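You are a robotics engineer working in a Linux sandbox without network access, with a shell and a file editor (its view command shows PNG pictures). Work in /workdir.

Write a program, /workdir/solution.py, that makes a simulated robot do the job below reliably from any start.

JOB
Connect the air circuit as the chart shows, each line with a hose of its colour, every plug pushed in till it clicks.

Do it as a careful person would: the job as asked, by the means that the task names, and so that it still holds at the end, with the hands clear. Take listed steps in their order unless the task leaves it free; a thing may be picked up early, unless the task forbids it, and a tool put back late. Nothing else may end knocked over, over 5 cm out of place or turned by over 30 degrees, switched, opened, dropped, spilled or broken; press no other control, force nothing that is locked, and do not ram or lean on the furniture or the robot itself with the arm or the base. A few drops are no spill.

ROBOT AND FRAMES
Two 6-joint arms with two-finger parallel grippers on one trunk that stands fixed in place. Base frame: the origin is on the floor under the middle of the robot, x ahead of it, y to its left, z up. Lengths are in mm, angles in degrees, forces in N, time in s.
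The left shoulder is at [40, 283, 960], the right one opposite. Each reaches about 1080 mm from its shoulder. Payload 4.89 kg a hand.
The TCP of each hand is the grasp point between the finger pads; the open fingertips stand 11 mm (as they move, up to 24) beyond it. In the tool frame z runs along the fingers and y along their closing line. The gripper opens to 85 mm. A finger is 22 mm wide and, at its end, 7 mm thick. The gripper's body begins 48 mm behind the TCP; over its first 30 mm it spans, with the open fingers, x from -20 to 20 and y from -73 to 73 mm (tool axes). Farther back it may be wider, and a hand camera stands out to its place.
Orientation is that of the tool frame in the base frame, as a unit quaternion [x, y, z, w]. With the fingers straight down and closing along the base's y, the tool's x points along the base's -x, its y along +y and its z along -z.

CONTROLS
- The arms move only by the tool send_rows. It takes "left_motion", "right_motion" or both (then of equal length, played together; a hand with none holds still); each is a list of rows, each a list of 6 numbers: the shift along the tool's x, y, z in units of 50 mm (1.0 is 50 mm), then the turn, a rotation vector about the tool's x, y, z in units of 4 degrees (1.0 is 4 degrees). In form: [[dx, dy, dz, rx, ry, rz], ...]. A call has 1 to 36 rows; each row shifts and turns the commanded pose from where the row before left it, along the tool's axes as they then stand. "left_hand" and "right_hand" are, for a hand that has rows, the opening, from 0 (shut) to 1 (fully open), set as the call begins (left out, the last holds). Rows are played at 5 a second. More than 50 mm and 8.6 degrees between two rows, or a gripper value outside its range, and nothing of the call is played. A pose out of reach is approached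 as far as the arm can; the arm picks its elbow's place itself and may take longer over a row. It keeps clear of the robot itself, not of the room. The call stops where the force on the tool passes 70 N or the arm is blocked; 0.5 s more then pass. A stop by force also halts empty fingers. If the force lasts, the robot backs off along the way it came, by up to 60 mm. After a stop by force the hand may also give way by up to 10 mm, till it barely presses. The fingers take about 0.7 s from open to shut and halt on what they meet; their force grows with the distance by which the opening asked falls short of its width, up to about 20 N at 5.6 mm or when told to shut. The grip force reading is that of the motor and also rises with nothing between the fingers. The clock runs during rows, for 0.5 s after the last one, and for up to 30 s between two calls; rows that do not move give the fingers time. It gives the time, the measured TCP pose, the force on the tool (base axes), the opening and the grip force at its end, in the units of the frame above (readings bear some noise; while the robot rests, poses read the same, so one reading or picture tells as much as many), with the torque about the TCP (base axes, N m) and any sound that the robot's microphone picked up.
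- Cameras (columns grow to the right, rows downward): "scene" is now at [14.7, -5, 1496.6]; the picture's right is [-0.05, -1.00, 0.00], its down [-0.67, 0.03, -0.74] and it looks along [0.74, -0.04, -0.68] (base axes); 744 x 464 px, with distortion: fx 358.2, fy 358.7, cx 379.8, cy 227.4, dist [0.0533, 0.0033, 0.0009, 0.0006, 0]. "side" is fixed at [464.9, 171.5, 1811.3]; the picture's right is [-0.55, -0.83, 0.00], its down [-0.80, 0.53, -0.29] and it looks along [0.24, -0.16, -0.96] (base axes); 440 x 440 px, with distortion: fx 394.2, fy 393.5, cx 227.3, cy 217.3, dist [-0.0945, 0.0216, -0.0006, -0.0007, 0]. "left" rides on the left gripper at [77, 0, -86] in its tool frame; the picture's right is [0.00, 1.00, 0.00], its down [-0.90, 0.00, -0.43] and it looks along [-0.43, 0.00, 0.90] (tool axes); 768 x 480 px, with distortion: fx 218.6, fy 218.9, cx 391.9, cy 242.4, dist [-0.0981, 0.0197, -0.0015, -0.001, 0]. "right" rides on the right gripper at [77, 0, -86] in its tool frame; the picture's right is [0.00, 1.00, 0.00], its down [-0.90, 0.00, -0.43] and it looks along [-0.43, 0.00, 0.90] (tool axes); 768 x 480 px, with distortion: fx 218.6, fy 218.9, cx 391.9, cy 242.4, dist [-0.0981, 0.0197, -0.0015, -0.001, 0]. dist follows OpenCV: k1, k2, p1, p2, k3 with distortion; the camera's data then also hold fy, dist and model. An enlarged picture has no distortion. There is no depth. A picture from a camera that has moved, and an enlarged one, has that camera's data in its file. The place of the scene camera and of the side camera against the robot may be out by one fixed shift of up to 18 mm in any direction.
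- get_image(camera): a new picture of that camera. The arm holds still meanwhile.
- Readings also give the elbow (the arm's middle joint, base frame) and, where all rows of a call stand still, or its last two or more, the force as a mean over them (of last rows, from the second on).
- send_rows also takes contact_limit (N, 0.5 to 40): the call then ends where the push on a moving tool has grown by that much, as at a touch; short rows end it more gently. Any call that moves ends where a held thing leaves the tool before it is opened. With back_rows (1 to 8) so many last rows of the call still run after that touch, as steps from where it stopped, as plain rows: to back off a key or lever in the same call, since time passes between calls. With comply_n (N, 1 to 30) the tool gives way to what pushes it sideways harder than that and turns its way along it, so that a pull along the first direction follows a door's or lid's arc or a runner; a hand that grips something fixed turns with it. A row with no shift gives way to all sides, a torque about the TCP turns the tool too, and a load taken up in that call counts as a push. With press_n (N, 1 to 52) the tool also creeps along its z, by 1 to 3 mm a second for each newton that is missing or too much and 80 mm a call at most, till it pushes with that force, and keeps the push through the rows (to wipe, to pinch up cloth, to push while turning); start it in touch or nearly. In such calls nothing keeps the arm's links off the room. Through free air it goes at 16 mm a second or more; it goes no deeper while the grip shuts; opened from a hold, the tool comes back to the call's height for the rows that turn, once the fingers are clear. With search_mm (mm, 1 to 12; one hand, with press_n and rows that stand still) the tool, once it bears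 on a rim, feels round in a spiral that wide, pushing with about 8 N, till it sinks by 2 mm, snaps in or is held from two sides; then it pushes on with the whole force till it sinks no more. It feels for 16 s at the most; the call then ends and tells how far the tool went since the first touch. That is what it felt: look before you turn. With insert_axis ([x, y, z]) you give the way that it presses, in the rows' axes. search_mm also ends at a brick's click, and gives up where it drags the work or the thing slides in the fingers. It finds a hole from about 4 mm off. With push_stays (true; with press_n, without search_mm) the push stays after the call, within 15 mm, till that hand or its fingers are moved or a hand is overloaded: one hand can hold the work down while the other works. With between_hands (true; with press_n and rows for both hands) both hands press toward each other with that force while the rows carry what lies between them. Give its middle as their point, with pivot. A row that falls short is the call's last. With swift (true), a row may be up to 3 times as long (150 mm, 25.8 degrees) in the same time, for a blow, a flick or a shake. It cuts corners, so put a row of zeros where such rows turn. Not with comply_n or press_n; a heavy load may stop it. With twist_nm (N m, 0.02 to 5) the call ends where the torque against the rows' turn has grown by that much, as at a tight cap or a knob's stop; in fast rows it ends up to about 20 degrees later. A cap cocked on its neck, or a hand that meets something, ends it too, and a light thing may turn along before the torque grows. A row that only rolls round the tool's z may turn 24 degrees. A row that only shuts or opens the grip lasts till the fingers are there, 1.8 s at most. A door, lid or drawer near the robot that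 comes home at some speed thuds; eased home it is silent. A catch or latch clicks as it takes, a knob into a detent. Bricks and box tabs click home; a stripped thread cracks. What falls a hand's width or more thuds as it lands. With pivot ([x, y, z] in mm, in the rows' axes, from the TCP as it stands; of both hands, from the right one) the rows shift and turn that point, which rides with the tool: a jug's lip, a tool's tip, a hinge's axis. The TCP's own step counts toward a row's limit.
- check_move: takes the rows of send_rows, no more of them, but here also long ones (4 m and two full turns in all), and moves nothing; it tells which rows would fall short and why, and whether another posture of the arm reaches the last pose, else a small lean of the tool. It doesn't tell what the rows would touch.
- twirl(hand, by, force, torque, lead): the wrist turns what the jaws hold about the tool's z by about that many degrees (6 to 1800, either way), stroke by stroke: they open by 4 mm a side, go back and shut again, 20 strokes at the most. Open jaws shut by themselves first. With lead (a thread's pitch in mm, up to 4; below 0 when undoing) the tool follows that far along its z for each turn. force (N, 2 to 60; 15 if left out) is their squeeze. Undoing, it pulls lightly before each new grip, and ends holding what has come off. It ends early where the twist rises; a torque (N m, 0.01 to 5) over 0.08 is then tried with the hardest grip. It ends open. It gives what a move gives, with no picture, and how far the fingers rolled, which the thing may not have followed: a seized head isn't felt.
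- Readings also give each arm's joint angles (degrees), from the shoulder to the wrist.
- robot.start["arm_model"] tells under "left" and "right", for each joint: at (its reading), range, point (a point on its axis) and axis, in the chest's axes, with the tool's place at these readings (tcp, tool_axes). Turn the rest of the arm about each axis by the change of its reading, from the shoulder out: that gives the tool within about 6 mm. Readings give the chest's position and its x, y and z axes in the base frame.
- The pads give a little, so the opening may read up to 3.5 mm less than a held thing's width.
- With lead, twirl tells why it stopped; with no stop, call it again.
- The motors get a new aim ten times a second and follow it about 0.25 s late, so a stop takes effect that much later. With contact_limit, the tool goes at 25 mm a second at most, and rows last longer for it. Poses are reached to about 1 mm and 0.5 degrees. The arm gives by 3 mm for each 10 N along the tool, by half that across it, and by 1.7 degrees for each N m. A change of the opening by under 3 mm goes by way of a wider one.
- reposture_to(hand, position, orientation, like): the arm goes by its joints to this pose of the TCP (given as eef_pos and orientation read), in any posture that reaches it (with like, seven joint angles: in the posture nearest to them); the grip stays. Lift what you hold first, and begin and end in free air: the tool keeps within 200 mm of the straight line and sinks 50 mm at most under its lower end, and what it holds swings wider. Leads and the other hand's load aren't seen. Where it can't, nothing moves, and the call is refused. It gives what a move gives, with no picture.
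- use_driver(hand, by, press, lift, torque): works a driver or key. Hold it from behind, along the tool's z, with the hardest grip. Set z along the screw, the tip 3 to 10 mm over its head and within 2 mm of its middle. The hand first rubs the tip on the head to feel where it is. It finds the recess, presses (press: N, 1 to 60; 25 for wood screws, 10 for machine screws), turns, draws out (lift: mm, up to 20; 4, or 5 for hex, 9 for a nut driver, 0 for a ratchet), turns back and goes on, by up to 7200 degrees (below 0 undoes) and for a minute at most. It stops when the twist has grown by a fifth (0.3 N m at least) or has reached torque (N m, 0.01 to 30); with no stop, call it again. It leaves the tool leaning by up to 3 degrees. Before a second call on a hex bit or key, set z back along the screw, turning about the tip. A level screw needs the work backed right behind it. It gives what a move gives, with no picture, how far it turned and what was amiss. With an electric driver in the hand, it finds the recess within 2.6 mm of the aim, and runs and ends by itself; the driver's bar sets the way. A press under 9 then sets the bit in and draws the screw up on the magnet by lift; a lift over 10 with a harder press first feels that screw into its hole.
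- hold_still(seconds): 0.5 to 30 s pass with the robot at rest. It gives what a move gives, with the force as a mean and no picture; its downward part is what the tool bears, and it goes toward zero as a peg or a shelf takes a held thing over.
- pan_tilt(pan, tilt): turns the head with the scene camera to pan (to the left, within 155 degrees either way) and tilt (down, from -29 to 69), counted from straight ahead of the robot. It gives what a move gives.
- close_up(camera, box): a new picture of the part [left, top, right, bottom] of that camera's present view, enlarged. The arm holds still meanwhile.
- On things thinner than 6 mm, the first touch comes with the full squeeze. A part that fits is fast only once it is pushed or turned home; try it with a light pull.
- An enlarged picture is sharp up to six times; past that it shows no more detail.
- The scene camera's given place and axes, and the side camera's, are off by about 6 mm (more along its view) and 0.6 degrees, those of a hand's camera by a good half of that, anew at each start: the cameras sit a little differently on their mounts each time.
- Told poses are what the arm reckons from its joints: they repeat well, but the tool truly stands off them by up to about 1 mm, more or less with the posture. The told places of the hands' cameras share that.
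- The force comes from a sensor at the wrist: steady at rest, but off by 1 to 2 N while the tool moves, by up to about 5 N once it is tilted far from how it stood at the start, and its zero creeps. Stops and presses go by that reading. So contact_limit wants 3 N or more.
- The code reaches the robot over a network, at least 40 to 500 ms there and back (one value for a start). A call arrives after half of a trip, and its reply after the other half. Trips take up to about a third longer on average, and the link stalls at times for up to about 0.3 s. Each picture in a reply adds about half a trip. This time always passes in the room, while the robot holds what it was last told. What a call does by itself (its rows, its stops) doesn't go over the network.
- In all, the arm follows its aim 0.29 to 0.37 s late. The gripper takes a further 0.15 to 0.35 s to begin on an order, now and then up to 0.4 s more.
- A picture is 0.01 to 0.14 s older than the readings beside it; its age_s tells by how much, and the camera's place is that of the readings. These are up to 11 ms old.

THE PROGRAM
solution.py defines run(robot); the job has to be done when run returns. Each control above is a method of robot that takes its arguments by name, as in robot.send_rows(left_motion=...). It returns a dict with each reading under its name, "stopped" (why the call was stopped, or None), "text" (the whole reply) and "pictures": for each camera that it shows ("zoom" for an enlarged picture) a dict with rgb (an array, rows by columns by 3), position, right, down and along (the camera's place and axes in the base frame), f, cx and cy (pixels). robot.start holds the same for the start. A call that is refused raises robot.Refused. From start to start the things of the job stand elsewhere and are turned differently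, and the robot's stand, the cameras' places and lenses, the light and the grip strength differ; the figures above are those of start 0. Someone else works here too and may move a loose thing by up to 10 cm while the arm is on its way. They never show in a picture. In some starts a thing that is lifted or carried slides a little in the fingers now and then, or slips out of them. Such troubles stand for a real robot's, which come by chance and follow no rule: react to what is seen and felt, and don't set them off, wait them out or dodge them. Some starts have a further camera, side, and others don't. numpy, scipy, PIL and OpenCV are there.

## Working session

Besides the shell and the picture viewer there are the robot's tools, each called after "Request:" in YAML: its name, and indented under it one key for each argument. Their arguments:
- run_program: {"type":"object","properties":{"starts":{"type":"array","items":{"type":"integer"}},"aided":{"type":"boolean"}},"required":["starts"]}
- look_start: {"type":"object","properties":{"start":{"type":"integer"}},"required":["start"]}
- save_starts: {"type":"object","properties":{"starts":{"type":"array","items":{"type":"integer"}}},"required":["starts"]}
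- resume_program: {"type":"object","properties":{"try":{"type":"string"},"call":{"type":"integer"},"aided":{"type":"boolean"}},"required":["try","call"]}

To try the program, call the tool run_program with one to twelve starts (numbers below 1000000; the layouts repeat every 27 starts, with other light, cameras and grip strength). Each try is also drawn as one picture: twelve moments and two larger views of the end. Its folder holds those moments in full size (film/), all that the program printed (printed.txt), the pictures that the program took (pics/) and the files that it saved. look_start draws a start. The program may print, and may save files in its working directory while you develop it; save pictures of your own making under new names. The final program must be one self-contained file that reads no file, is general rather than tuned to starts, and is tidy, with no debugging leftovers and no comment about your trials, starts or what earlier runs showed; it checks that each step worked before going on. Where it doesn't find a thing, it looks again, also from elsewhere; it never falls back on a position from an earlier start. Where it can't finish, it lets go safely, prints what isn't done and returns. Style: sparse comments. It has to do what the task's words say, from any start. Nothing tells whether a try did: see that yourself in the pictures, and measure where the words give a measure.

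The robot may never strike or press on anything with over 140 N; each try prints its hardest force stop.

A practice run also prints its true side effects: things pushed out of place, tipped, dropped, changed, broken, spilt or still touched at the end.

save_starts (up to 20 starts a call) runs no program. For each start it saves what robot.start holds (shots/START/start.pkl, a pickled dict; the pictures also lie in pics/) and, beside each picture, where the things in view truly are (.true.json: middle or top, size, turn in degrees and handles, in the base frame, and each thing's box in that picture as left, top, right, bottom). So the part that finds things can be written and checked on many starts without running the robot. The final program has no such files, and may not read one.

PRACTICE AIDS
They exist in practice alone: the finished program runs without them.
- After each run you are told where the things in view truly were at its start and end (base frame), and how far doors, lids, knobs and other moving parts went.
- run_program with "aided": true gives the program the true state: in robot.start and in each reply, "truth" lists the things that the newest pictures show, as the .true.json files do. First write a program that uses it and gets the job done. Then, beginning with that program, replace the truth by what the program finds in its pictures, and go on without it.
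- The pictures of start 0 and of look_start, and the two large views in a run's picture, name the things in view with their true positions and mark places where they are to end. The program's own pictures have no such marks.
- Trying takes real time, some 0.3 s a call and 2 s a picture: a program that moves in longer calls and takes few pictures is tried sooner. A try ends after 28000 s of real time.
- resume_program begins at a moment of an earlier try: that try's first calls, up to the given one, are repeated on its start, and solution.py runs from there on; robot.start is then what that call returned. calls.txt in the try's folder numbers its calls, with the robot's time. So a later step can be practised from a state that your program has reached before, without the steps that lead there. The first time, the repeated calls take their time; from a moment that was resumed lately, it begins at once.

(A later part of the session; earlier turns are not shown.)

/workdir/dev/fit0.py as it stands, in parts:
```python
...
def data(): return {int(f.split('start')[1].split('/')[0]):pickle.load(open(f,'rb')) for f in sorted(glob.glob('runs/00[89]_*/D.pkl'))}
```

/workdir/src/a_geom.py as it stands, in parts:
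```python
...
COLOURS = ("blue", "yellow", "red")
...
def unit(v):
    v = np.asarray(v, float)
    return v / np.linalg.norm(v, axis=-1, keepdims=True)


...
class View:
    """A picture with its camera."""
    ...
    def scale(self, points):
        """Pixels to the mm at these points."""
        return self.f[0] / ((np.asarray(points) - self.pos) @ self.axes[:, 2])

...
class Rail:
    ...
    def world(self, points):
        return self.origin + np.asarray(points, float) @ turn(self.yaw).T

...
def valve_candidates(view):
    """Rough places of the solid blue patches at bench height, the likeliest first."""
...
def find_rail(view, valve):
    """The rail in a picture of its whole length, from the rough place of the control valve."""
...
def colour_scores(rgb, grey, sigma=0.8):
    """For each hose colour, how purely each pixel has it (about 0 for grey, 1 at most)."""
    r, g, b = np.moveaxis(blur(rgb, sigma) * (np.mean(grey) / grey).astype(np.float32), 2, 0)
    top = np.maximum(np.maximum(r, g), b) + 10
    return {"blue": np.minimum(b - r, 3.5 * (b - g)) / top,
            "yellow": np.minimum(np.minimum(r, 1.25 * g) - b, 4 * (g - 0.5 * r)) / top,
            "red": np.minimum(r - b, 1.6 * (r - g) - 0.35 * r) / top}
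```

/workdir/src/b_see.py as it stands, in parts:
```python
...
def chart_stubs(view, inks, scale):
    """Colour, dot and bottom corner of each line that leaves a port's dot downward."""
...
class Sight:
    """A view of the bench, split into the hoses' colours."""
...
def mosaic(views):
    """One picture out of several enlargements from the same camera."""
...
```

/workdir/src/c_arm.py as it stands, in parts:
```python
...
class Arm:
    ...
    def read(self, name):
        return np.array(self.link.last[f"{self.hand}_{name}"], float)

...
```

```bash
cd /workdir; cat src/b_see.py; cat src/c_arm.py; cat t.py
```

```text
# ---------------------------------------------------------------- chart

def pairings(items):
    """All ways to split the items into pairs; an odd one is left out."""
    if len(items) < 2:
        yield []
    elif len(items) % 2:
        for item in items:
            yield from pairings([i for i in items if i != item])
    else:
        for other in items[1:]:
            for rest in pairings([i for i in items[1:] if i != other]):
                yield [(items[0], other)] + rest


def chart_stubs(view, inks, scale):
    """Colour, dot and bottom corner of each line that leaves a port's dot downward."""
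    grey = blur(view.rgb.max(2), 0.8)
    size = 2 * int(2.6 * scale) + 1
    dark = (grey < 0.5 * np.percentile(grey, 85)).astype(np.uint8)
    dark = cv2.morphologyEx(dark, cv2.MORPH_OPEN, cv2.getStructuringElement(cv2.MORPH_ELLIPSE, (size, size)))
    _, _, stats, centres = cv2.connectedComponentsWithStats(dark)
    ways = heading(np.arange(68, 112.1, 1.0))[:, :2]
    steps = np.arange(8 * scale, 200 * scale)
    stubs = []
    for (_, _, width, height, _), dot in zip(stats[1:], centres[1:]):
        if max(width, height) > 18 * scale:
            continue
        for colour, ink in inks.items():
            runs = np.cumprod(sample(ink, dot + ways[:, None] * steps[:, None]) > 0.5, axis=1).sum(1)
            if runs.max() > 12 * scale:
                way = unit(ways[runs >= runs.max() - 1].mean(0))
                stubs.append((colour, dot, dot + way * (steps[runs.max() - 1] - 2 * scale)))
    return sorted(stubs, key=lambda stub: stub[1][0])


def read_chart(view, scale):
    """The chart's lines as (colour, left port, right port), or None."""
    pixels = view.rgb.reshape(-1, 3)
    paper = np.median(pixels[pixels.min(1) >= np.percentile(pixels.min(1), 80)], 0)
    inks = {c: (s > 0.3).astype(np.float32) for c, s in colour_scores(view.rgb, paper).items()}
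    stubs = chart_stubs(view, inks, scale)
    if len(stubs) != len(PORT_Y):
        return None
    lines = []
    for colour, ink in inks.items():
        ports = [i for i, stub in enumerate(stubs) if stub[0] == colour]
        wide = cv2.dilate(ink, np.ones((5, 1)))
        drawn = {(i, j): sample(wide, np.linspace(stubs[i][2], stubs[j][2], 100)).mean()
                 for i, j in itertools.combinations(ports, 2)}
        best = max(pairings(ports), key=lambda pairs: sum(drawn[p] for p in pairs))
        if len(ports) % 2 or any(drawn[p] < 0.6 for p in best):
            return None
        lines += [(colour, i, j) for i, j in best]
    return lines


# ---------------------------------------------------------------- hoses and plugs

# Boxes (x, x, y, y, z, z) in the rail frame.
VALVE_BOX = (17, 76, -87, 87, -23, 23)
ROD_BOX = (24, 62, -365, -272, -23, 16)
RAIL_BOXES = np.array([(8, 110, -368, 368, -38, -21), (17, 86, 257, 343, -23, 38), (17, 70, 127, 213, -23, 23),
                       VALVE_BOX, (17, 66, -274, -126, -23, 23), ROD_BOX]
                      + [(0, 17, y - 9, y + 9, -9, 9) for y in PORT_Y], float)
WORK_AREA = (-330, 60, -660, 700)


def box_corners(box):
    return lattice(box[:2], box[2:4], box[4:])


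@dataclass(eq=False)
class Plug:
    colour: str
    pos: np.ndarray
    yaw: float
    pitch: float = 0.0
    port: int = None
    score: float = 0.0

    def at(self, along):
        return self.pos + np.multiply.outer(along, turn(self.yaw, self.pitch)[:, 0])

    def pose(self):
        return np.r_[self.pos, self.yaw, self.pitch]


@dataclass(eq=False)
class Hose:
    """Its plugs (one only where the other is hidden), and its middle line from the first."""
    colour: str
    ends: list
    line: np.ndarray
    covered: int = 0

    def line_from(self, plug):
        return self.line if plug is self.ends[0] else self.line[::-1]


def seated_plug(rail, port, colour):
    return Plug(colour, rail.port(port, -COLLAR_END), rail.yaw, port=port)


class Sight:
    """A view of the bench, split into the hoses' colours."""

    def __init__(self, view, rail, grey=None):
        self.view, self.rail = view, rail
        if grey is None:
            spots = rail.world(lattice(np.arange(-270, 0, 6), np.arange(-600, 600, 6), [-PORT_HEIGHT]))
            seen = spots[view.shows(spots)]
            u = view.project(seen if len(seen) else spots).astype(int)
            colours = view.rgb[np.clip(u[:, 1], 0, len(view.rgb) - 1), np.clip(u[:, 0], 0, view.rgb.shape[1] - 1)]
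            light = colours.min(1)
            grey = np.median(colours[light >= np.percentile(light, 50)], 0) + 1.0
        self.grey = grey
        self.light = blur(view.rgb.max(2), 0.8) / grey.max()
        self.scores = colour_scores(view.rgb, grey)
        if rail is not None:
            self.scores["blue"][view.cover(rail.world(box_corners(VALVE_BOX)))] = 0
            self.scores["red"][view.cover(rail.world(box_corners(ROD_BOX)))] = 0
        self.own = {c: cv2.morphologyEx(np.clip((s - 0.2) / 0.2, 0, 1), cv2.MORPH_CLOSE, np.ones((3, 3)))
                    for c, s in self.scores.items()}
        self.any = np.maximum.reduce(list(self.own.values()))

    def plug_scores(self, colour, centres, yaws):
        """How much the picture looks like a plug at each of these poses."""
        axis = heading(yaws)
        across = unit(np.cross(axis, centres - self.view.pos))
        crest = np.cross(axis, across)

        def mean(image, along, side, up):
            spots = lattice(along, side, up)
            points = centres[:, None] + spots @ np.stack([axis, across, crest], 1)
            return sample(image, self.view.project(points)).mean(1)

        own = self.own[colour]
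        boot = mean(own, [-15, -17.5], [0], [4]) + np.clip(mean(self.light, [-15, -17.5], [-1.5, 1.5], [4]), 0.3, 0.9)
        return (mean(own, [-10, -5, 0, 5, 10], [-5, 0, 5], [4.5]) - 0.6 * mean(own, [-8, 0, 8], [-10, 10], [0])
                - 0.4 * (boot - 0.3) - 0.3 * mean(own, [15, 20, 25], [0], [6])
                + 0.25 * mean(own, [-25, -29, -33], [0], [1.5]))

    def sleeve_shot(self, colour):
        return self.scores[colour], lambda x: cylinder_rim(
            self.view, x[:3], turn(x[3], x[4]), SLEEVE_RADIUS, -SLEEVE_HALF, SLEEVE_HALF, 8)

    def find_plugs(self, colour, z):
        """Loose plugs of this colour, taken to lie at height z; the clearest first."""
        depth = cv2.distanceTransform((self.own[colour] > 0.5).astype(np.uint8), cv2.DIST_L2, 5)
        rows, columns = np.nonzero(depth > 2)
        places = self.view.at_height(np.c_[columns, rows], z)
        width = depth[rows, columns] / self.view.scale(places)
        x, y, _ = self.rail.local(places).T
        x0, x1, y0, y1 = WORK_AREA
        keep = (width > 4.2) & (x > x0) & (x < x1) & (y > y0) & (y < y1)
        places = places[keep][np.argsort(-width[keep])]
        trials = lattice(np.arange(-10, 11, 2.5), [-2, 0, 2], np.arange(0, 360, 10))
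        found = []
        for _ in range(16):
            if not len(places):
                break
            yaws = trials[:, 2]
            centres = places[0] + trials[:, :1] * heading(yaws) + trials[:, 1:2] * heading(yaws + 90)
            scores = self.plug_scores(colour, centres, yaws)
            k = scores.argmax()
            if scores[k] > 0.6:
                found.append(Plug(colour, centres[k], float(yaws[k]), score=float(scores[k])))
            places = places[np.linalg.norm(places - places[0], axis=1) > 10]
        plugs = []
        for plug in sorted(found, key=lambda p: -p.score):
            if all(np.linalg.norm(plug.at(np.linspace(-9, 9, 5)) - p.pos, axis=1).min() > 10 for p in plugs):
                reach = self.view.scale(plug.pos) * np.array([3, 2, 1.5])
                x, _ = fit_outline([self.sleeve_shot(colour)], plug.pose(), np.maximum(reach, 2.5),
                                   (5, 5, 0.01, 15, 0.01), 0.04)
                plug.pos, plug.yaw = x[:3], wrap(x[3])
                plugs.append(plug)
        return plugs

    def follow(self, plug, others):
        """Follows the hose that leaves a plug: (cost, line) to each plug it arrives at, and its best loose run."""
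        z, step = self.rail.table + HOSE_RADIUS, 5.0

        def outlet(p):
            boot, back = self.view.at_height(self.view.project(p.at([BOOT_END, BOOT_END - 5])), z)
            return boot, yaw_of(back - boot)

        own = blur(self.own[plug.colour], 1.2 * self.view.scale(plug.pos))
        misfit = 1.6 * (1 - own) - 0.9 * (self.any - self.own[plug.colour])
        goals = {other: outlet(other) for other in others}
        start, yaw = outlet(plug)
        lines, yaws, costs = start[None, None], np.array([yaw]), np.zeros(1)
        bends = np.array([-45, -30, -20, -12, -6, 0, 6, 12, 20, 30, 45.0])
        arrivals, run = {}, lines[0]
        for count in range(1, int(1.4 * HOSE_LENGTH / step)):
            parent = np.repeat(np.arange(len(yaws)), len(bends))
            yaws = (yaws[:, None] + bends).ravel()
            ends = lines[parent, -1] + step * heading(yaws)
            costs = (costs[:, None] + (bends / 32) ** 2).ravel() + sample(misfit, self.view.project(ends))
            order = np.argsort(costs)
            cells = np.c_[ends[order, :2] / 2, yaws[order] / 10].round().astype(int) @ [1, 4099, 4099 ** 2]
            keep = order[np.sort(np.unique(cells, return_index=True)[1])[:250]]
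            lines = np.concatenate([lines[parent[keep]], ends[keep, None]], 1)
            yaws, costs = yaws[keep], costs[keep]
            if costs[0] < 2 + 0.45 * count and count * step <= HOSE_LENGTH and sample(own, self.view.project(lines[0, -1:])) > 0.5:
                run = lines[0]
            for other, (boot, back) in goals.items():
                miss = np.linalg.norm(lines[:, -1] - boot, axis=1)
                total = (costs + (miss / 4) ** 2 + (wrap(yaws - back - 180) / 35) ** 2
                         + ((count * step - HOSE_LENGTH) / 35) ** 2)
                k = total.argmin()
                if miss[k] < 10 and total[k] < arrivals.get(other, (np.inf,))[0]:
                    arrivals[other] = (total[k], lines[k])
        return arrivals, run

    def hose(self, ends, line):
        """A hose from its traced line, raised where it hangs from a port."""
        pixels = self.view.project(line)
        covered = int((sample(self.any - self.own[ends[0].colour], pixels) > 0.6).sum())
        along = np.arange(len(line)) * 5.0
        rise = np.zeros(len(line))
        for plug, distance in zip(ends, (along, along[::-1])):
            if plug.port is not None:
                rise = np.maximum(rise, np.cos(np.minimum(distance / 150, 1) * np.pi / 2) ** 2)
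        z = self.rail.table + HOSE_RADIUS + (PORT_HEIGHT - HOSE_RADIUS) * rise
        return Hose(ends[0].colour, list(ends), self.view.at_height(pixels, z[:, None]), covered)

    def find_hoses(self, colour, seated, known=()):
        """The hoses of one colour. Pairs of plugs that lie as they did in known hoses are preferred."""
        def is_seated(plug):
            return any(np.linalg.norm(self.view.project(plug.pos) - self.view.project(s.pos))
                       < 14 * self.view.scale(s.pos) for s in seated)

        loose = [p for p in self.find_plugs(colour, self.rail.table + SLEEVE_RADIUS) if not is_seated(p)]
        plugs = (list(seated) + loose)[:6]
        traces = {p: self.follow(p, [q for q in plugs if q is not p]) for p in plugs}
        links = []
        for p, q in itertools.combinations(plugs, 2):
            ways = [traces[a][0][b] + ((a, b),) for a, b in ((p, q), (q, p)) if b in traces[a][0]]
            if ways:
                cost, line, ends = min(ways, key=lambda way: way[0])
                for hose in known:
                    same = [any(np.linalg.norm(e.pos - old.pos) < 8 for old in hose.ends) for e in ends]
                    cost -= 6 * all(same)
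                links.append((cost - 10 * sum(1.0 if e.port is not None else e.score for e in ends) - 35, line, ends))
        sets = [s for n in range(4) for s in itertools.combinations(links, n)
                if len({e for link in s for e in link[2]}) == 2 * n]
        hoses = [self.hose(ends, line) for _, line, ends in min(sets, key=lambda s: sum(link[0] for link in s))]
        paired = [e for hose in hoses for e in hose.ends]
        return hoses + [self.hose([p], traces[p][1]) for p in plugs
                        if p not in paired and (p.port is not None or p.score > 0.85)]


def mosaic(views):
    """One picture out of several enlargements from the same camera."""
    f = np.mean([v.f for v in views], 0)
    corners = np.array([(np.array(p) - v.centre) / v.f * f for v in views for p in ((0, 0), v.rgb.shape[1::-1])])
    whole = copy.copy(views[0])
    whole.f, whole.centre = f, -corners.min(0)
    width, height = np.ceil(np.ptp(corners, axis=0)).astype(int)
    whole.rgb = np.zeros((height, width, 3), np.uint8)
    for v in views:
        warp = np.c_[np.diag(f / v.f), whole.centre - v.centre * f / v.f]
        whole.rgb = cv2.warpAffine(v.rgb, warp, (int(width), int(height)), whole.rgb, borderMode=cv2.BORDER_TRANSPARENT)
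    return whole


# ---------------------------------------------------------------- arms

STILL = [0.0] * 6
FULL_OPENING = 85.0


class Arm:
    """One arm, with its camera and a model of its reach."""

    def __init__(self, link, hand):
        self.link, self.hand = link, hand
        self.side = 1 if hand == "left" else -1
        self.sync()
        lens = View(link.last["pictures"][hand])
        self.told = self.lens = lens.placed((lens.pos - self.aim) @ self.aim_axes, self.aim_axes.T @ lens.axes)
        model = link.last["arm_model"][hand]
        p = np.array(model["point"]) + link.last["chest position"]
        normal = np.array(model["axis"][1])
        self.shoulder = np.r_[p[0, :2], p[1, 2]]
        self.offset = (p[5] - p[0]) @ normal
        self.length = sum(np.linalg.norm(np.cross(p[j] - p[i], normal)) for i, j in ((1, 3), (3, 4)))
        self.wrist_link = abs((p[6] - p[5]) @ model["axis"][5])
        self.tool_length = (np.array(model["tcp"]) - model["point"][5]) @ self.aim_axes[:, 2]
        self.yaw = 0.0
        self.parked = False

    def read(self, name):
        return np.array(self.link.last[f"{self.hand}_{name}"], float)

    def pose(self):
        return self.read("eef_pos"), Rotation.from_quat(self.read("orientation")).as_matrix()

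    def sync(self):
        self.aim, self.aim_axes = self.pose()

    def pan(self, wrist):
        d = wrist - self.shoulder
        return yaw_of(d) - np.degrees(np.arcsin(self.offset / np.maximum(np.hypot(d[..., 0], d[..., 1]), 200)))

    def slack(self, pos, axes):
        """How far the arm is from being stretched out at this pose."""
        wrist = pos - self.tool_length * axes[:, 2]
        normal = heading(self.pan(wrist) + 90)
        joint = wrist - self.offset * normal - self.wrist_link * unit(np.cross(axes[:, 2], normal))
        return self.length - np.linalg.norm(joint - self.shoulder, axis=-1)

    def unwind(self, pos, yaw, lean=0.0):
        """The yaw as the wrist takes it at this place, and the degrees left to the wrist's stop."""
        pan = self.pan(pos - self.tool_length * np.sin(np.radians(lean)) * heading(yaw))
        return pan + wrap(yaw - pan), 175 - np.abs(wrap(yaw - pan))

    def rows_to(self, pos, axes, step, swing=8.0):
        w = Rotation.from_matrix(self.aim_axes.T @ axes).as_rotvec(degrees=True)
        n = int(np.ceil(max(np.linalg.norm(pos - self.aim) / step, np.linalg.norm(w) / swing, 0.5)))
        rows = [np.r_[(pos - self.aim) @ self.aim_axes @ spin(w * i / n) / (50 * n), w / (4 * n)].tolist()
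                for i in range(n)]
        self.aim, self.aim_axes = np.array(pos, float), axes
        return rows

    def play(self, rows, opening=None, **options):
        """Sends rows; false where they were stopped."""
        self.parked = False
        if opening is not None:
            options[f"{self.hand}_hand"] = float(opening) / FULL_OPENING
        for i in range(0, len(rows), 36):
            if self.link.call("send_rows", **{f"{self.hand}_motion": rows[i:i + 36]}, **options)["stopped"]:
                self.sync()
                return False
        return True

    def move(self, poses, step=40.0, swing=8.0, rest=0, **options):
        rows = [row for pos, axes in poses for row in self.rows_to(pos, axes, step, swing)]
        return self.play(rows + [STILL] * rest, **options)

    def settle(self, tolerance=0.35):
        """Takes out what the hand, at rest in free air, is off its aim."""
        pos, axes = self.aim, self.aim_axes
        for _ in range(3):
            self.sync()
            tilt = Rotation.from_matrix(self.aim_axes.T @ axes).magnitude()
            if np.linalg.norm(pos - self.aim) < tolerance and tilt < 0.008:
                return
            self.move([(pos, axes)], step=10, rest=3)
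        self.sync()
        if np.linalg.norm(pos - self.aim) > 3:
            raise Trouble(f"the {self.hand} hand does not reach its place")

    def grip(self, opening):
        self.play([STILL] * 5, opening)

    def look(self, points, in_tool=False):
        """An enlarged picture of these points from the hand's corrected camera."""
        pos, axes = self.pose()
        pixels = self.lens.project(points if in_tool else (points - pos) @ axes)
        view = self.link.close_up(self.hand, pixels, self.lens)
        if in_tool:
            return view.placed(self.lens.pos, self.lens.axes)
        axes = view.axes @ self.told.axes.T
        return view.placed(view.pos + axes @ (self.lens.pos - self.told.pos), axes @ self.lens.axes)


class Link:
    """The robot, with its latest readings."""

    def __init__(self, robot):
        self.robot, self.last = robot, robot.start
        self.heard = ""

    def call(self, name, **arguments):
        try:
            reply = getattr(self.robot, name)(**arguments)
        except self.robot.Refused as error:
            raise Trouble(f"{name} was refused: {error}") from error
        if "left_eef_pos" in reply:
            self.last = reply
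        self.heard += "".join(line for line in reply["text"].splitlines() if line.startswith("heard"))
        return reply

    def picture(self, camera):
        return View(self.call("get_image", camera=camera)["pictures"][camera])

    def close_up(self, camera, pixels, lens):
        size = np.array(lens.rgb.shape[1::-1])
        low, high = pixels.min(0), pixels.max(0)
        half = size / 2 * np.clip(((high - low) / size).max(), 1 / 6, 0.9)
        middle = np.clip((low + high) / 2, half, size - half)
        box = [int(round(v)) for v in np.r_[middle - half, middle + half]]
        return View(self.call("close_up", camera=camera, box=box)["pictures"]["zoom"])
exec(open('src/a_geom.py').read()+open('src/b_see.py').read())
from dev.fit0 import data
from dev.show import draw
import json,time
out=[]
for s,D in data().items():
    v=View(D['scene']); rail,m=find_rail(View(D['rail']),valve_candidates(v)[0])
    ch=View(D['chart']); print(s,read_chart(ch,ch.scale(rail.world([290,0,100]))))
    T=json.load(open(f'shots/{s}/pics/000_side.true.json'))['things']; T2=json.load(open(f'shots/{s}/pics/000_scene.true.json'))['things']; T=max(T,T2,key=len)
    P=np.array([t['centre']+[t['yaw']+90] for t in T if t['name']=='hose plug'])
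    y0=min((-120,-70,-20,30,80),key=lambda y:abs(y-rail.origin[1])); true=Rail(np.array([853.5,y0,778]),0)
    w=mosaic([View(D['hl']),View(D['hr'])]); Rm=turn(true.yaw-rail.yaw)
    w=w.placed(true.origin+Rm@(w.pos-rail.origin),Rm@w.axes)
    t0=time.time(); S=Sight(w,true); H=[h for c in COLOURS for h in S.find_hoses(c,[])]
    E=[]
    for h in H:
        for e in h.ends:
            c=e.at(4.5); k=np.linalg.norm(P[:,:3]-c,axis=1).argmin(); E.append(np.r_[c[:2]-P[k,:2],wrap(e.yaw-P[k,3]),e.score*10])
    E=np.array(E); print('   ',[(len(h.ends),len(h.line)*5,h.covered) for h in H],abs(E).max(0),E[:,3].min().round(1),round(time.time()-t0,1))
    im=draw(S,H); u=w.project(true.world(lattice([-300,80],[-560,640],[-38]))).astype(int); out.append(cv2.resize(im[max(0,u[:,1].min()):u[:,1].max(),max(0,u[:,0].min()):u[:,0].max()],(860,220)))
out.append(out[0]*0)
cv2.imwrite('v/a.png',np.vstack([np.hstack(out[i:i+2]) for i in range(0,12,2)]))
```

```bash
cd /workdir; cat dev/fit0.py dev/show.py dev/base.py; python3 t.py
```

```text
from dev.base import *
import glob
from scipy.optimize import least_squares
from scipy import ndimage as ndi
def sample(img,uv):
    return ndi.map_coordinates(img,[uv[...,1],uv[...,0]],order=1,mode='nearest')
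def contour(eye,r,x0,x1,n=14):
    """silhouette points + tangents of a cylinder along x"""
    mid=np.arctan2(eye[2],eye[1]); half=np.arccos(min(1,r/np.hypot(eye[1],eye[2])))
    P=[];T=[]
    for x,faces in((x0,eye[0]<x0),(x1,eye[0]>x1)):
        t=np.linspace(-1,1,n+2)[1:-1]
        a=mid+np.pi+t*(np.pi-half) if faces else mid+t*half
        P.append(np.c_[np.full(n,x),r*np.cos(a),r*np.sin(a)]);T.append(np.c_[np.zeros(n),-np.sin(a),np.cos(a)])
    m=max(2,int((x1-x0)/1.5))
    for a in(mid-half,mid+half):
        P.append(np.c_[np.linspace(x0,x1,m+2)[1:-1],np.full(m,r*np.cos(a)),np.full(m,r*np.sin(a))]);T.append(np.tile([1.,0,0],(m,1)))
    return np.vstack(P),np.vstack(T)
def edges(c,img,P,T,centre,reach):
    u=project(c,P); t=project(c,P+.1*T)-u; n=np.c_[t[:,1],-t[:,0]]; n/=np.linalg.norm(n,axis=1)[:,None]
    n*=np.sign(((u-project(c,centre))*n).sum(1))[:,None]
    s=np.arange(-reach,reach+.01,.25)
    g=-np.gradient(sample(img,u[:,None]+s[None,:,None]*n[:,None]),.25,axis=1)
    k=(g*np.exp(-.5*(s/reach)**2)).argmax(1); w=g[np.arange(len(k)),k]
    w[(k==0)|(k==len(s)-1)|(u[:,0]<3)|(u[:,0]>img.shape[1]-4)|(u[:,1]<3)|(u[:,1]>img.shape[0]-4)]=0
    return u+s[k][:,None]*n,n,np.maximum(w,0)
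def Rz(y): return Rot.from_euler('z',y,degrees=True).as_matrix()
def dark(c,s=1.0): return -np.log(cv2.GaussianBlur(c['rgb'].max(2).astype(np.float32),(0,0),s)+8)
YS=np.array([320,280,190,150,60,20,-20,-60,-150,-252.])
def blob(c,P):
    s=c['f']*8/((P-c['position'])@c['along']); d=dark(c)
    return cv2.GaussianBlur(d,(0,0),s*.5)-cv2.GaussianBlur(d,(0,0),s*1.3)
def data(): return {int(f.split('start')[1].split('/')[0]):pickle.load(open(f,'rb')) for f in sorted(glob.glob('runs/00[89]_*/D.pkl'))}
import cv2,numpy as np
def draw(sight,hoses,out=None):
    v=sight.view; im=v.rgb[:,:,::-1].copy()
    for k,h in enumerate(hoses):
        col=[(255,255,255),(0,255,0),(255,0,255),(255,255,0),(0,128,255)][k%5] if len(h.ends)==2 else (0,0,0)
        for p in v.project(h.line)[::2]: cv2.circle(im,tuple(p.round().astype(int)),1,col,-1)
        for e in h.ends:
            a,b=v.project(e.at([0,45])).round().astype(int); cv2.arrowedLine(im,tuple(a),tuple(b),col,1,tipLength=.2)
    if out: cv2.imwrite(out,im)
    return im
import numpy as np, cv2, pickle, json
from scipy.spatial.transform import Rotation as Rot
np.set_printoptions(precision=1,suppress=True,linewidth=160)
UP=np.array([0,0,1.])
def unit(v):
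    v=np.asarray(v,float); return v/np.linalg.norm(v)
def tool_R(yaw,tilt,roll=0):
    t=np.radians(tilt)
    R0=np.array([[-np.cos(t),0,np.sin(t)],[0,1,0],[-np.sin(t),0,-np.cos(t)]])
    return Rot.from_euler('z',yaw,degrees=True).as_matrix()@Rot.from_euler('x',roll,degrees=True).as_matrix()@R0
def project(c,P):
    P=np.atleast_2d(P)-c['position']
    x=P@c['right']/(P@c['along']); y=P@c['down']/(P@c['along'])
    if 'dist' in c:
        k1,k2,p1,p2,_=c['dist']; r2=x*x+y*y; g=1+k1*r2+k2*r2*r2
        x,y=x*g+2*p1*x*y+p2*(r2+2*x*x), y*g+p1*(r2+2*y*y)+2*p2*x*y
    return np.c_[c['cx']+c['f']*x,c['cy']+c.get('fy',c['f'])*y]
def ray(c,uv):
    uv=np.atleast_2d(np.asarray(uv,float))
    if 'dist' in c:
        K=np.array([[c['f'],0,c['cx']],[0,c['fy'],c['cy']],[0,0,1]])
        n=cv2.undistortPoints(uv.reshape(-1,1,2),K,np.array(c['dist'])).reshape(-1,2)
    else: n=(uv-[c['cx'],c['cy']])/c['f']
    return n[:,:1]*c['right']+n[:,1:]*c['down']+c['along']
def on_plane(c,uv,z):
    d=ray(c,uv); return c['position']+d*((z-c['position'][2])/d[:,2:3])
def loadpic(f):
    c=json.load(open(f[:-4]+'.json')); c={k:(np.array(v) if isinstance(v,list) else v) for k,v in c.items()}
    c['rgb']=cv2.imread(f)[:,:,::-1].copy(); return c
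class Bot:
    def __init__(s,robot):
        s.r=robot; s.last=robot.start
    def call(s,name,**k):
        r=getattr(s.r,name)(**k)
        if 'left_eef_pos' in r: s.last=r
        return r
    def pose(s,h):
        return np.array(s.last[h+'_eef_pos']),Rot.from_quat(s.last[h+'_orientation']).as_matrix()
    def rows(s,p,R,p1,R1,step=40,turn=8):
        w=Rot.from_matrix(R.T@R1).as_rotvec()
        n=int(max(1,np.ceil(np.linalg.norm(p1-p)/step),np.ceil(np.degrees(np.linalg.norm(w))/turn)))
        out=[]
        for i in range(n):
            Ri=R@Rot.from_rotvec(w*i/n).as_matrix()
            out.append(list(Ri.T@(p1-p)/n/50)+list(np.degrees(w)/n/4))
        return [[float(x) for x in r] for r in out]
    def path(s,h,wps,opening=None,step=40,turn=8,still=0,**k):
        p,R=s.pose(h); rows=[]
        for p1,R1 in wps:
            p1=np.array(p1,float)
            rows+=s.rows(p,R,p1,R1,step,turn); p,R=p1,R1
        rows+=[[0]*6]*still
        if opening is not None: k[h+'_hand']=opening/85
        for i in range(0,len(rows),36):
            r=s.call('send_rows',**{h+'_motion':rows[i:i+36]},**k)
            if r['stopped']: break
        s.show(h,r)
        return r
    def show(s,h,r):
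        p,R=s.pose(h)
        print(f"t{r['time']:.1f}",h,p,'F',r[h+'_force'],'T',r[h+'_wrist_torque'],'w',r[h+'_gripper_width'],'ff',r[h+'_finger_force'],r['stopped'],[l for l in r['text'].split('\n') if not l.startswith(('left','right','time','chest','head'))])
    def go(s,h,p,R,**k): return s.path(h,[(p,R)],**k)
    def grip(s,h,opening,n=4):
        r=s.call('send_rows',**{h+'_motion':[[0]*6]*n,h+'_hand':opening/85}); s.show(h,r); return r
    def pic(s,cam): return s.call('get_image',camera=cam)['pictures'][cam]
    def zoom(s,cam,box): return s.call('close_up',camera=cam,box=[int(b) for b in box])['pictures']['zoom']
    def plugs(s):
        r=s.call('get_image',camera='scene')
        return [(np.array(t['centre']),t['yaw']+90,t['tilt']) for t in r['truth'] if t['name']=='hose plug']
    def plug_near(s,p):
        return min(s.plugs(),key=lambda t:np.linalg.norm(t[0][:2]-np.array(p)[:2]))
    def zoom_at(s,cam,P,half=62):
        c=s.pic(cam); u=project(c,P)[0]; return s.zoom(cam,[u[0]-half,u[1]-half*.625,u[0]+half,u[1]+half*.625])
def hv(yaw): return np.array([np.cos(np.radians(yaw)),np.sin(np.radians(yaw)),0])
0 None
    [(2, 305, 0), (2, 310, 6), (2, 310, 9)] [10.6  6.4  5.1 12.4] 9.3 0.8
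1 None
    [(2, 310, 0), (2, 310, 0), (2, 305, 0)] [ 1.9  2.4  7.9 12.5] 11.4 0.9
2 None
    [(2, 300, 0), (2, 305, 0), (2, 300, 0)] [ 4.6  4.7  3.9 12.4] 10.3 0.8
11 None
    [(2, 305, 0), (2, 305, 2), (2, 305, 0)] [ 5.4  2.3  8.  12.5] 11.8 0.7
14 None
    [(2, 310, 0), (2, 305, 0), (2, 300, 0)] [ 3.8  4.   5.1 12.5] 11.7 0.9
21 None
    [(2, 310, 0), (2, 310, 0), (2, 305, 0)] [ 9.7  7.5  6.2 12.5] 10.9 0.9
23 [('blue', 0, 2), ('blue', 3, 5), ('yellow', 1, 4), ('red', 6, 8), ('red', 7, 9)]
    [(2, 310, 0), (2, 305, 8), (2, 305, 0)] [ 6.9  2.6  5.4 12.4] 11.8 0.8
26 None
    [(2, 380, 0), (2, 375, 0), (2, 305, 0), (2, 305, 0)] [  9.8  43.4 171.2  12.5] 6.5 1.0
3 None
    [(2, 325, 0), (2, 315, 0), (2, 315, 0), (2, 305, 5)] [ 10.6  43.4 179.7  12.5] 7.9 1.2
5 None
    [(2, 370, 0), (2, 375, 0), (2, 305, 3), (2, 305, 0)] [  3.6  41.4 154.8  12.5] 7.6 1.0
9 None
    [(2, 370, 0), (2, 375, 0), (2, 305, 0), (2, 305, 3)] [  4.8  42.8 158.4  12.3] 7.1 1.1
```

```bash
cd /workdir; cat > t2.py <<'E'
exec(open('src/a_geom.py').read()+open('src/b_see.py').read())
from dev.fit0 import data
D=data()
out=[]
for s in (0,3,26,9):
    d=D[s]
    w=mosaic([View(d['hl']),View(d['hr'])])
    print(s,w.rgb.shape)
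    S=Sight(w,Rail(np.array([853.5,0,778]),0))
    print(S.grey)
    h=w.rgb.shape[0]
    im=w.rgb[h//5:4*h//5,:,::-1]
    sc=np.dstack([np.clip(S.scores[c]*255/0.8,0,255) for c in ('blue','yellow','red')]).astype(np.uint8)[h//5:4*h//5]
    out.append(cv2.resize(np.hstack([im,sc]),(1900,270)))
cv2.imwrite('v/a.png',np.vstack(out))
E
python3 t2.py
```

```text
0 (488, 1385, 3)
[119. 123. 119.]
3 (495, 1398, 3)
[131. 138. 129.]
26 (500, 1391, 3)
[134. 142. 135.]
9 (469, 1398, 3)
[151. 151. 140.]
```

View /workdir/v/a.png

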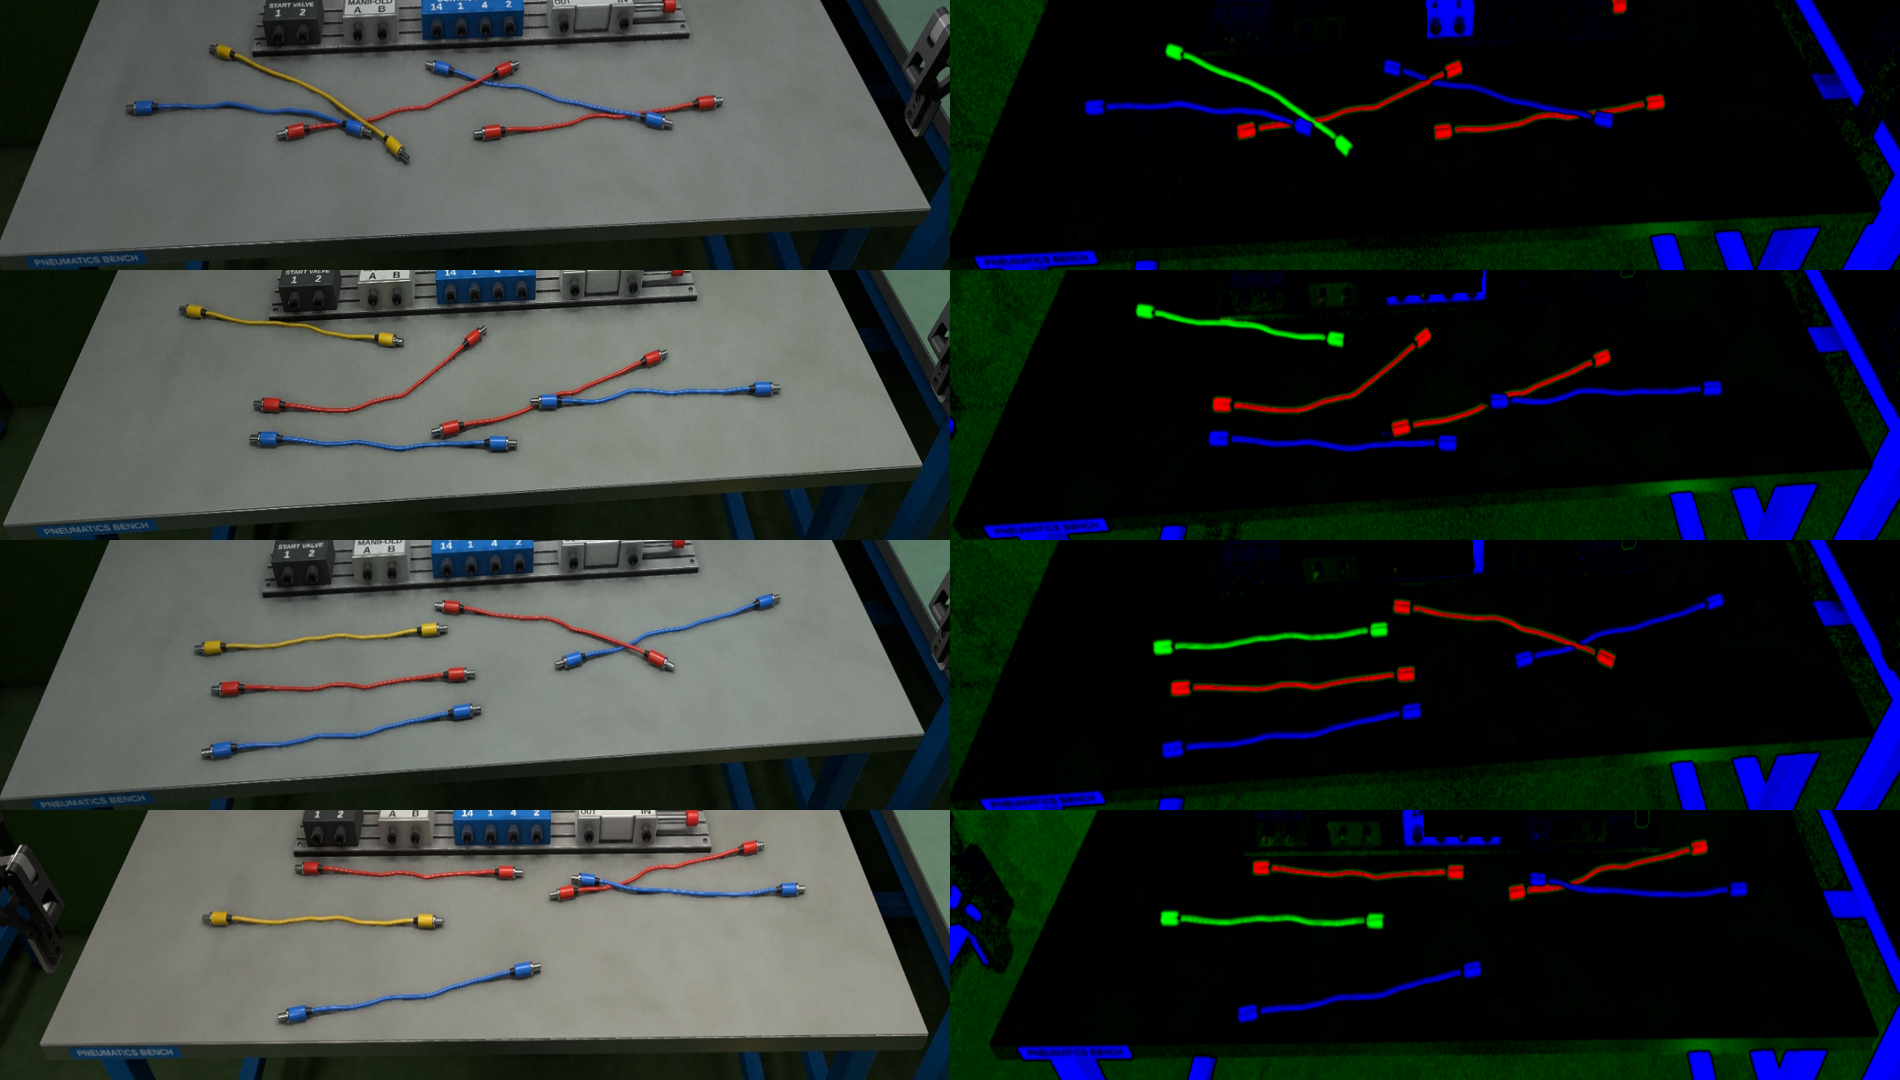

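```bash
cd /workdir; cat > t2.py <<'E'
exec(open('src/a_geom.py').read()+open('src/b_see.py').read())
from dev.fit0 import data
D=data()
out=[]
for s in (0,3,26,9):
    d=D[s]
    v=View(d['scene']); rail,m=find_rail(View(d['rail']),valve_candidates(v)[0])
    view=View(d['chart']); scale=view.scale(rail.world([290,0,100]))
    pixels = view.rgb.reshape(-1, 3)
    paper = np.median(pixels[pixels.min(1) >= np.percentile(pixels.min(1), 80)], 0)
    sc=colour_scores(view.rgb, paper)
    inks = {c: (s > 0.3).astype(np.float32) for c, s in sc.items()}
    stubs = chart_stubs(view, inks, scale)
    print(s,scale,paper,[(c,p.round()) for c,p,_ in stubs])
    im=view.rgb[:,:,::-1].copy()
    for c,a,b in stubs: cv2.line(im,tuple(a.astype(int)),tuple(b.astype(int)),(0,255,0))
    out.append(np.hstack([im,np.dstack([inks[c]*255 for c in COLOURS]).astype(np.uint8)])[:330])
cv2.imwrite('v/a.png',np.vstack(out))
E
python3 t2.py
```

```text
0 1.2051655970373467 [165. 164. 158.] [('yellow', array([  1., 397.])), ('yellow', array([ 12., 460.])), ('blue', array([119., 194.])), ('yellow', array([149., 195.])), ('blue', array([218., 196.])), ('blue', array([249., 196.])), ('yellow', array([318., 198.])), ('blue', array([348., 198.])), ('red', array([379., 199.])), ('red', array([410., 199.])), ('blue', array([462., 454.])), ('red', array([480., 200.])), ('red', array([557., 202.]))]
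3 1.1849987305246537 [183. 184. 171.] [('yellow', array([ 35., 322.])), ('yellow', array([152., 460.])), ('blue', array([206., 196.])), ('yellow', array([235., 198.])), ('blue', array([302., 204.])), ('blue', array([332., 206.])), ('yellow', array([399., 211.])), ('blue', array([429., 213.])), ('red', array([459., 216.])), ('red', array([490., 218.])), ('red', array([558., 223.])), ('red', array([636., 229.]))]
26 1.162145650128548 [183. 185. 175.] [('blue', array([144., 219.])), ('yellow', array([174., 218.])), ('blue', array([243., 216.])), ('blue', array([273., 215.])), ('yellow', array([341., 212.])), ('blue', array([371., 211.])), ('red', array([401., 210.])), ('red', array([431., 208.])), ('blue', array([467., 454.])), ('red', array([497., 206.])), ('red', array([571., 203.]))]
9 1.202010949532601 [210. 202. 187.] [('yellow', array([ 24., 460.])), ('blue', array([198., 208.])), ('yellow', array([228., 211.])), ('blue', array([294., 216.])), ('blue', array([324., 218.])), ('yellow', array([392., 224.])), ('blue', array([423., 226.])), ('red', array([453., 228.])), ('red', array([484., 231.])), ('red', array([553., 236.])), ('red', array([632., 242.]))]
```

View /workdir/v/a.png

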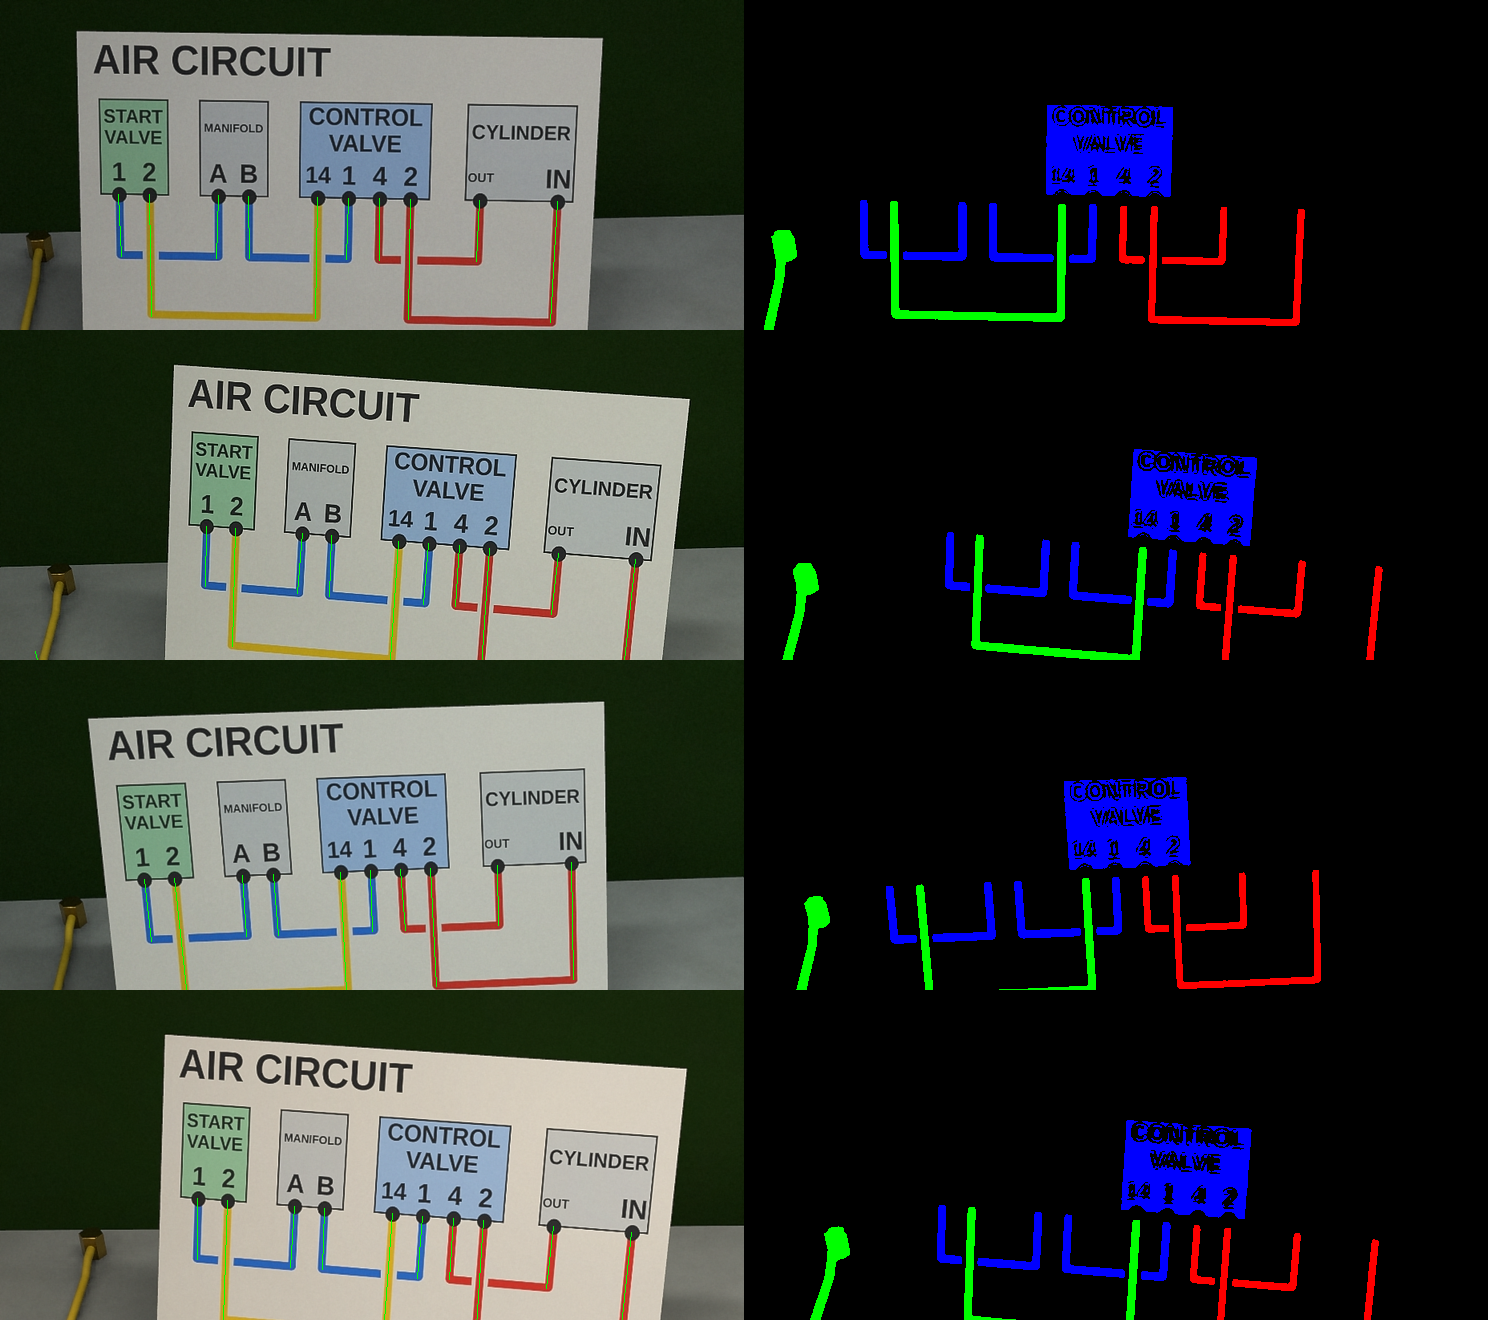

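```bash
cd /workdir; python3 - <<'E'
import re
p='src/b_see.py'; s=open(p).read()
s=s.replace('''    return sorted(stubs, key=lambda stub: stub[1][0])
''','''    rows = [[s for s in stubs if abs((s[1] - a[1]) @ (unit(b[1] - a[1])[::-1] * (-1, 1))) < 4 * scale]
            for a, b in itertools.combinations(stubs, 2) if abs(b[1][0] - a[1][0]) > 100 * scale]
    return sorted(max(rows, key=len, default=[]), key=lambda stub: stub[1][0])
''')
s=s.replace('''        rows, columns = np.nonzero(depth > 2)
''','''        rows, columns = np.nonzero((depth > 2) & (depth > cv2.dilate(depth, np.ones((5, 5))) - 0.8))
''')
s=s.replace("keep = (width > 4.2) & (x > x0)","keep = (width > 4.2) & (width < 13) & (x > x0)")
s=s.replace("for _ in range(16):\n            if not len(places)","for _ in range(30):\n            if not len(places)")
s=s.replace("if scores[k] > 0.6:","if scores[k] > 0.7:")
s=s.replace("WORK_AREA = (-330, 60, -660, 700)","WORK_AREA = (-290, 60, -660, 670)")
open(p,'w').write(s)
p='src/a_geom.py'; s=open(p).read()
s=s.replace('''"yellow": np.minimum(np.minimum(r, 1.25 * g) - b, 4 * (g - 0.5 * r)) / top,''','''"yellow": 0.75 * np.minimum(np.minimum(r, 1.25 * g) - b, 4 * (g - 0.5 * r)) / top,''')
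open(p,'w').write(s)
E
python3 t.py
```

```text
0 [('blue', 0, 2), ('blue', 3, 5), ('yellow', 1, 4), ('red', 6, 8), ('red', 7, 9)]
    [(2, 305, 0), (2, 305, 2), (2, 80, 0), (2, 305, 0), (2, 310, 6), (2, 310, 9)] [205.2  82.6 179.1  12.5] 7.6 1.3
1 [('blue', 0, 2), ('blue', 3, 5), ('yellow', 1, 4), ('red', 6, 8), ('red', 7, 9)]
    [(2, 305, 2), (2, 305, 0), (2, 80, 0), (2, 310, 0), (2, 310, 0), (2, 305, 0)] [161.3  91.5 166.1  12.5] 7.2 1.2
2 [('blue', 0, 2), ('blue', 3, 5), ('yellow', 1, 4), ('red', 6, 8), ('red', 7, 9)]
    [(2, 305, 0), (2, 310, 0), (2, 80, 0), (2, 300, 0), (2, 305, 0), (2, 300, 0)] [130.3 151.1 178.2  12.4] 7.6 1.3
11 [('blue', 0, 2), ('blue', 3, 5), ('yellow', 1, 4), ('red', 6, 8), ('red', 7, 9)]
    [(2, 305, 0), (2, 305, 0), (1, 145, 0), (2, 305, 0), (2, 305, 2), (2, 305, 0)] [104.6  62.3 135.7  12.5] 9.3 1.3
14 [('blue', 0, 2), ('blue', 3, 5), ('yellow', 1, 4), ('red', 6, 8), ('red', 7, 9)]
    [(2, 305, 0), (2, 305, 2), (2, 310, 0), (2, 305, 0), (2, 300, 0)] [ 3.7  4.6  3.9 12.5] 11.7 1.5
21 [('blue', 0, 2), ('blue', 3, 5), ('yellow', 1, 4), ('red', 6, 8), ('red', 7, 9)]
    [(2, 310, 0), (2, 305, 2), (2, 90, 0), (2, 310, 0), (2, 310, 0), (2, 305, 0)] [130.1 109.8 176.7  12.5] 8.0 1.5
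23 [('blue', 0, 2), ('blue', 3, 5), ('yellow', 1, 4), ('red', 6, 8), ('red', 7, 9)]
    [(2, 305, 0), (2, 305, 0), (2, 95, 0), (2, 305, 0), (2, 305, 6), (2, 305, 0)] [104.7 108.6 174.2  12.5] 8.1 1.4
26 [('blue', 0, 2), ('blue', 3, 5), ('yellow', 1, 4), ('red', 6, 8), ('red', 7, 9)]
    [(2, 305, 0), (2, 305, 2), (2, 90, 0), (2, 305, 0), (2, 305, 0), (2, 305, 0)] [ 47.2 223.1 176.8  12.5] 8.1 1.5
3 [('blue', 0, 2), ('blue', 3, 5), ('yellow', 1, 4), ('red', 6, 8), ('red', 7, 9)]
    [(2, 310, 0), (2, 305, 0), (2, 90, 0), (2, 310, 0), (2, 315, 0), (2, 305, 6)] [ 97.8 275.9 174.6  12.5] 7.2 1.5
5 [('blue', 0, 2), ('blue', 3, 5), ('yellow', 1, 4), ('red', 6, 8), ('red', 7, 9)]
    [(2, 300, 0), (2, 310, 0), (2, 70, 0), (2, 305, 0), (2, 305, 3), (2, 305, 0)] [ 84.  160.2 174.6  12.5] 7.6 1.6
9 [('blue', 0, 2), ('blue', 3, 5), ('yellow', 1, 4), ('red', 6, 8), ('red', 7, 9)]
    [(2, 305, 0), (2, 310, 0), (2, 105, 0), (2, 305, 0), (2, 305, 0), (2, 305, 3)] [183.5 166.8 169.4  12.5] 7.5 1.3
```

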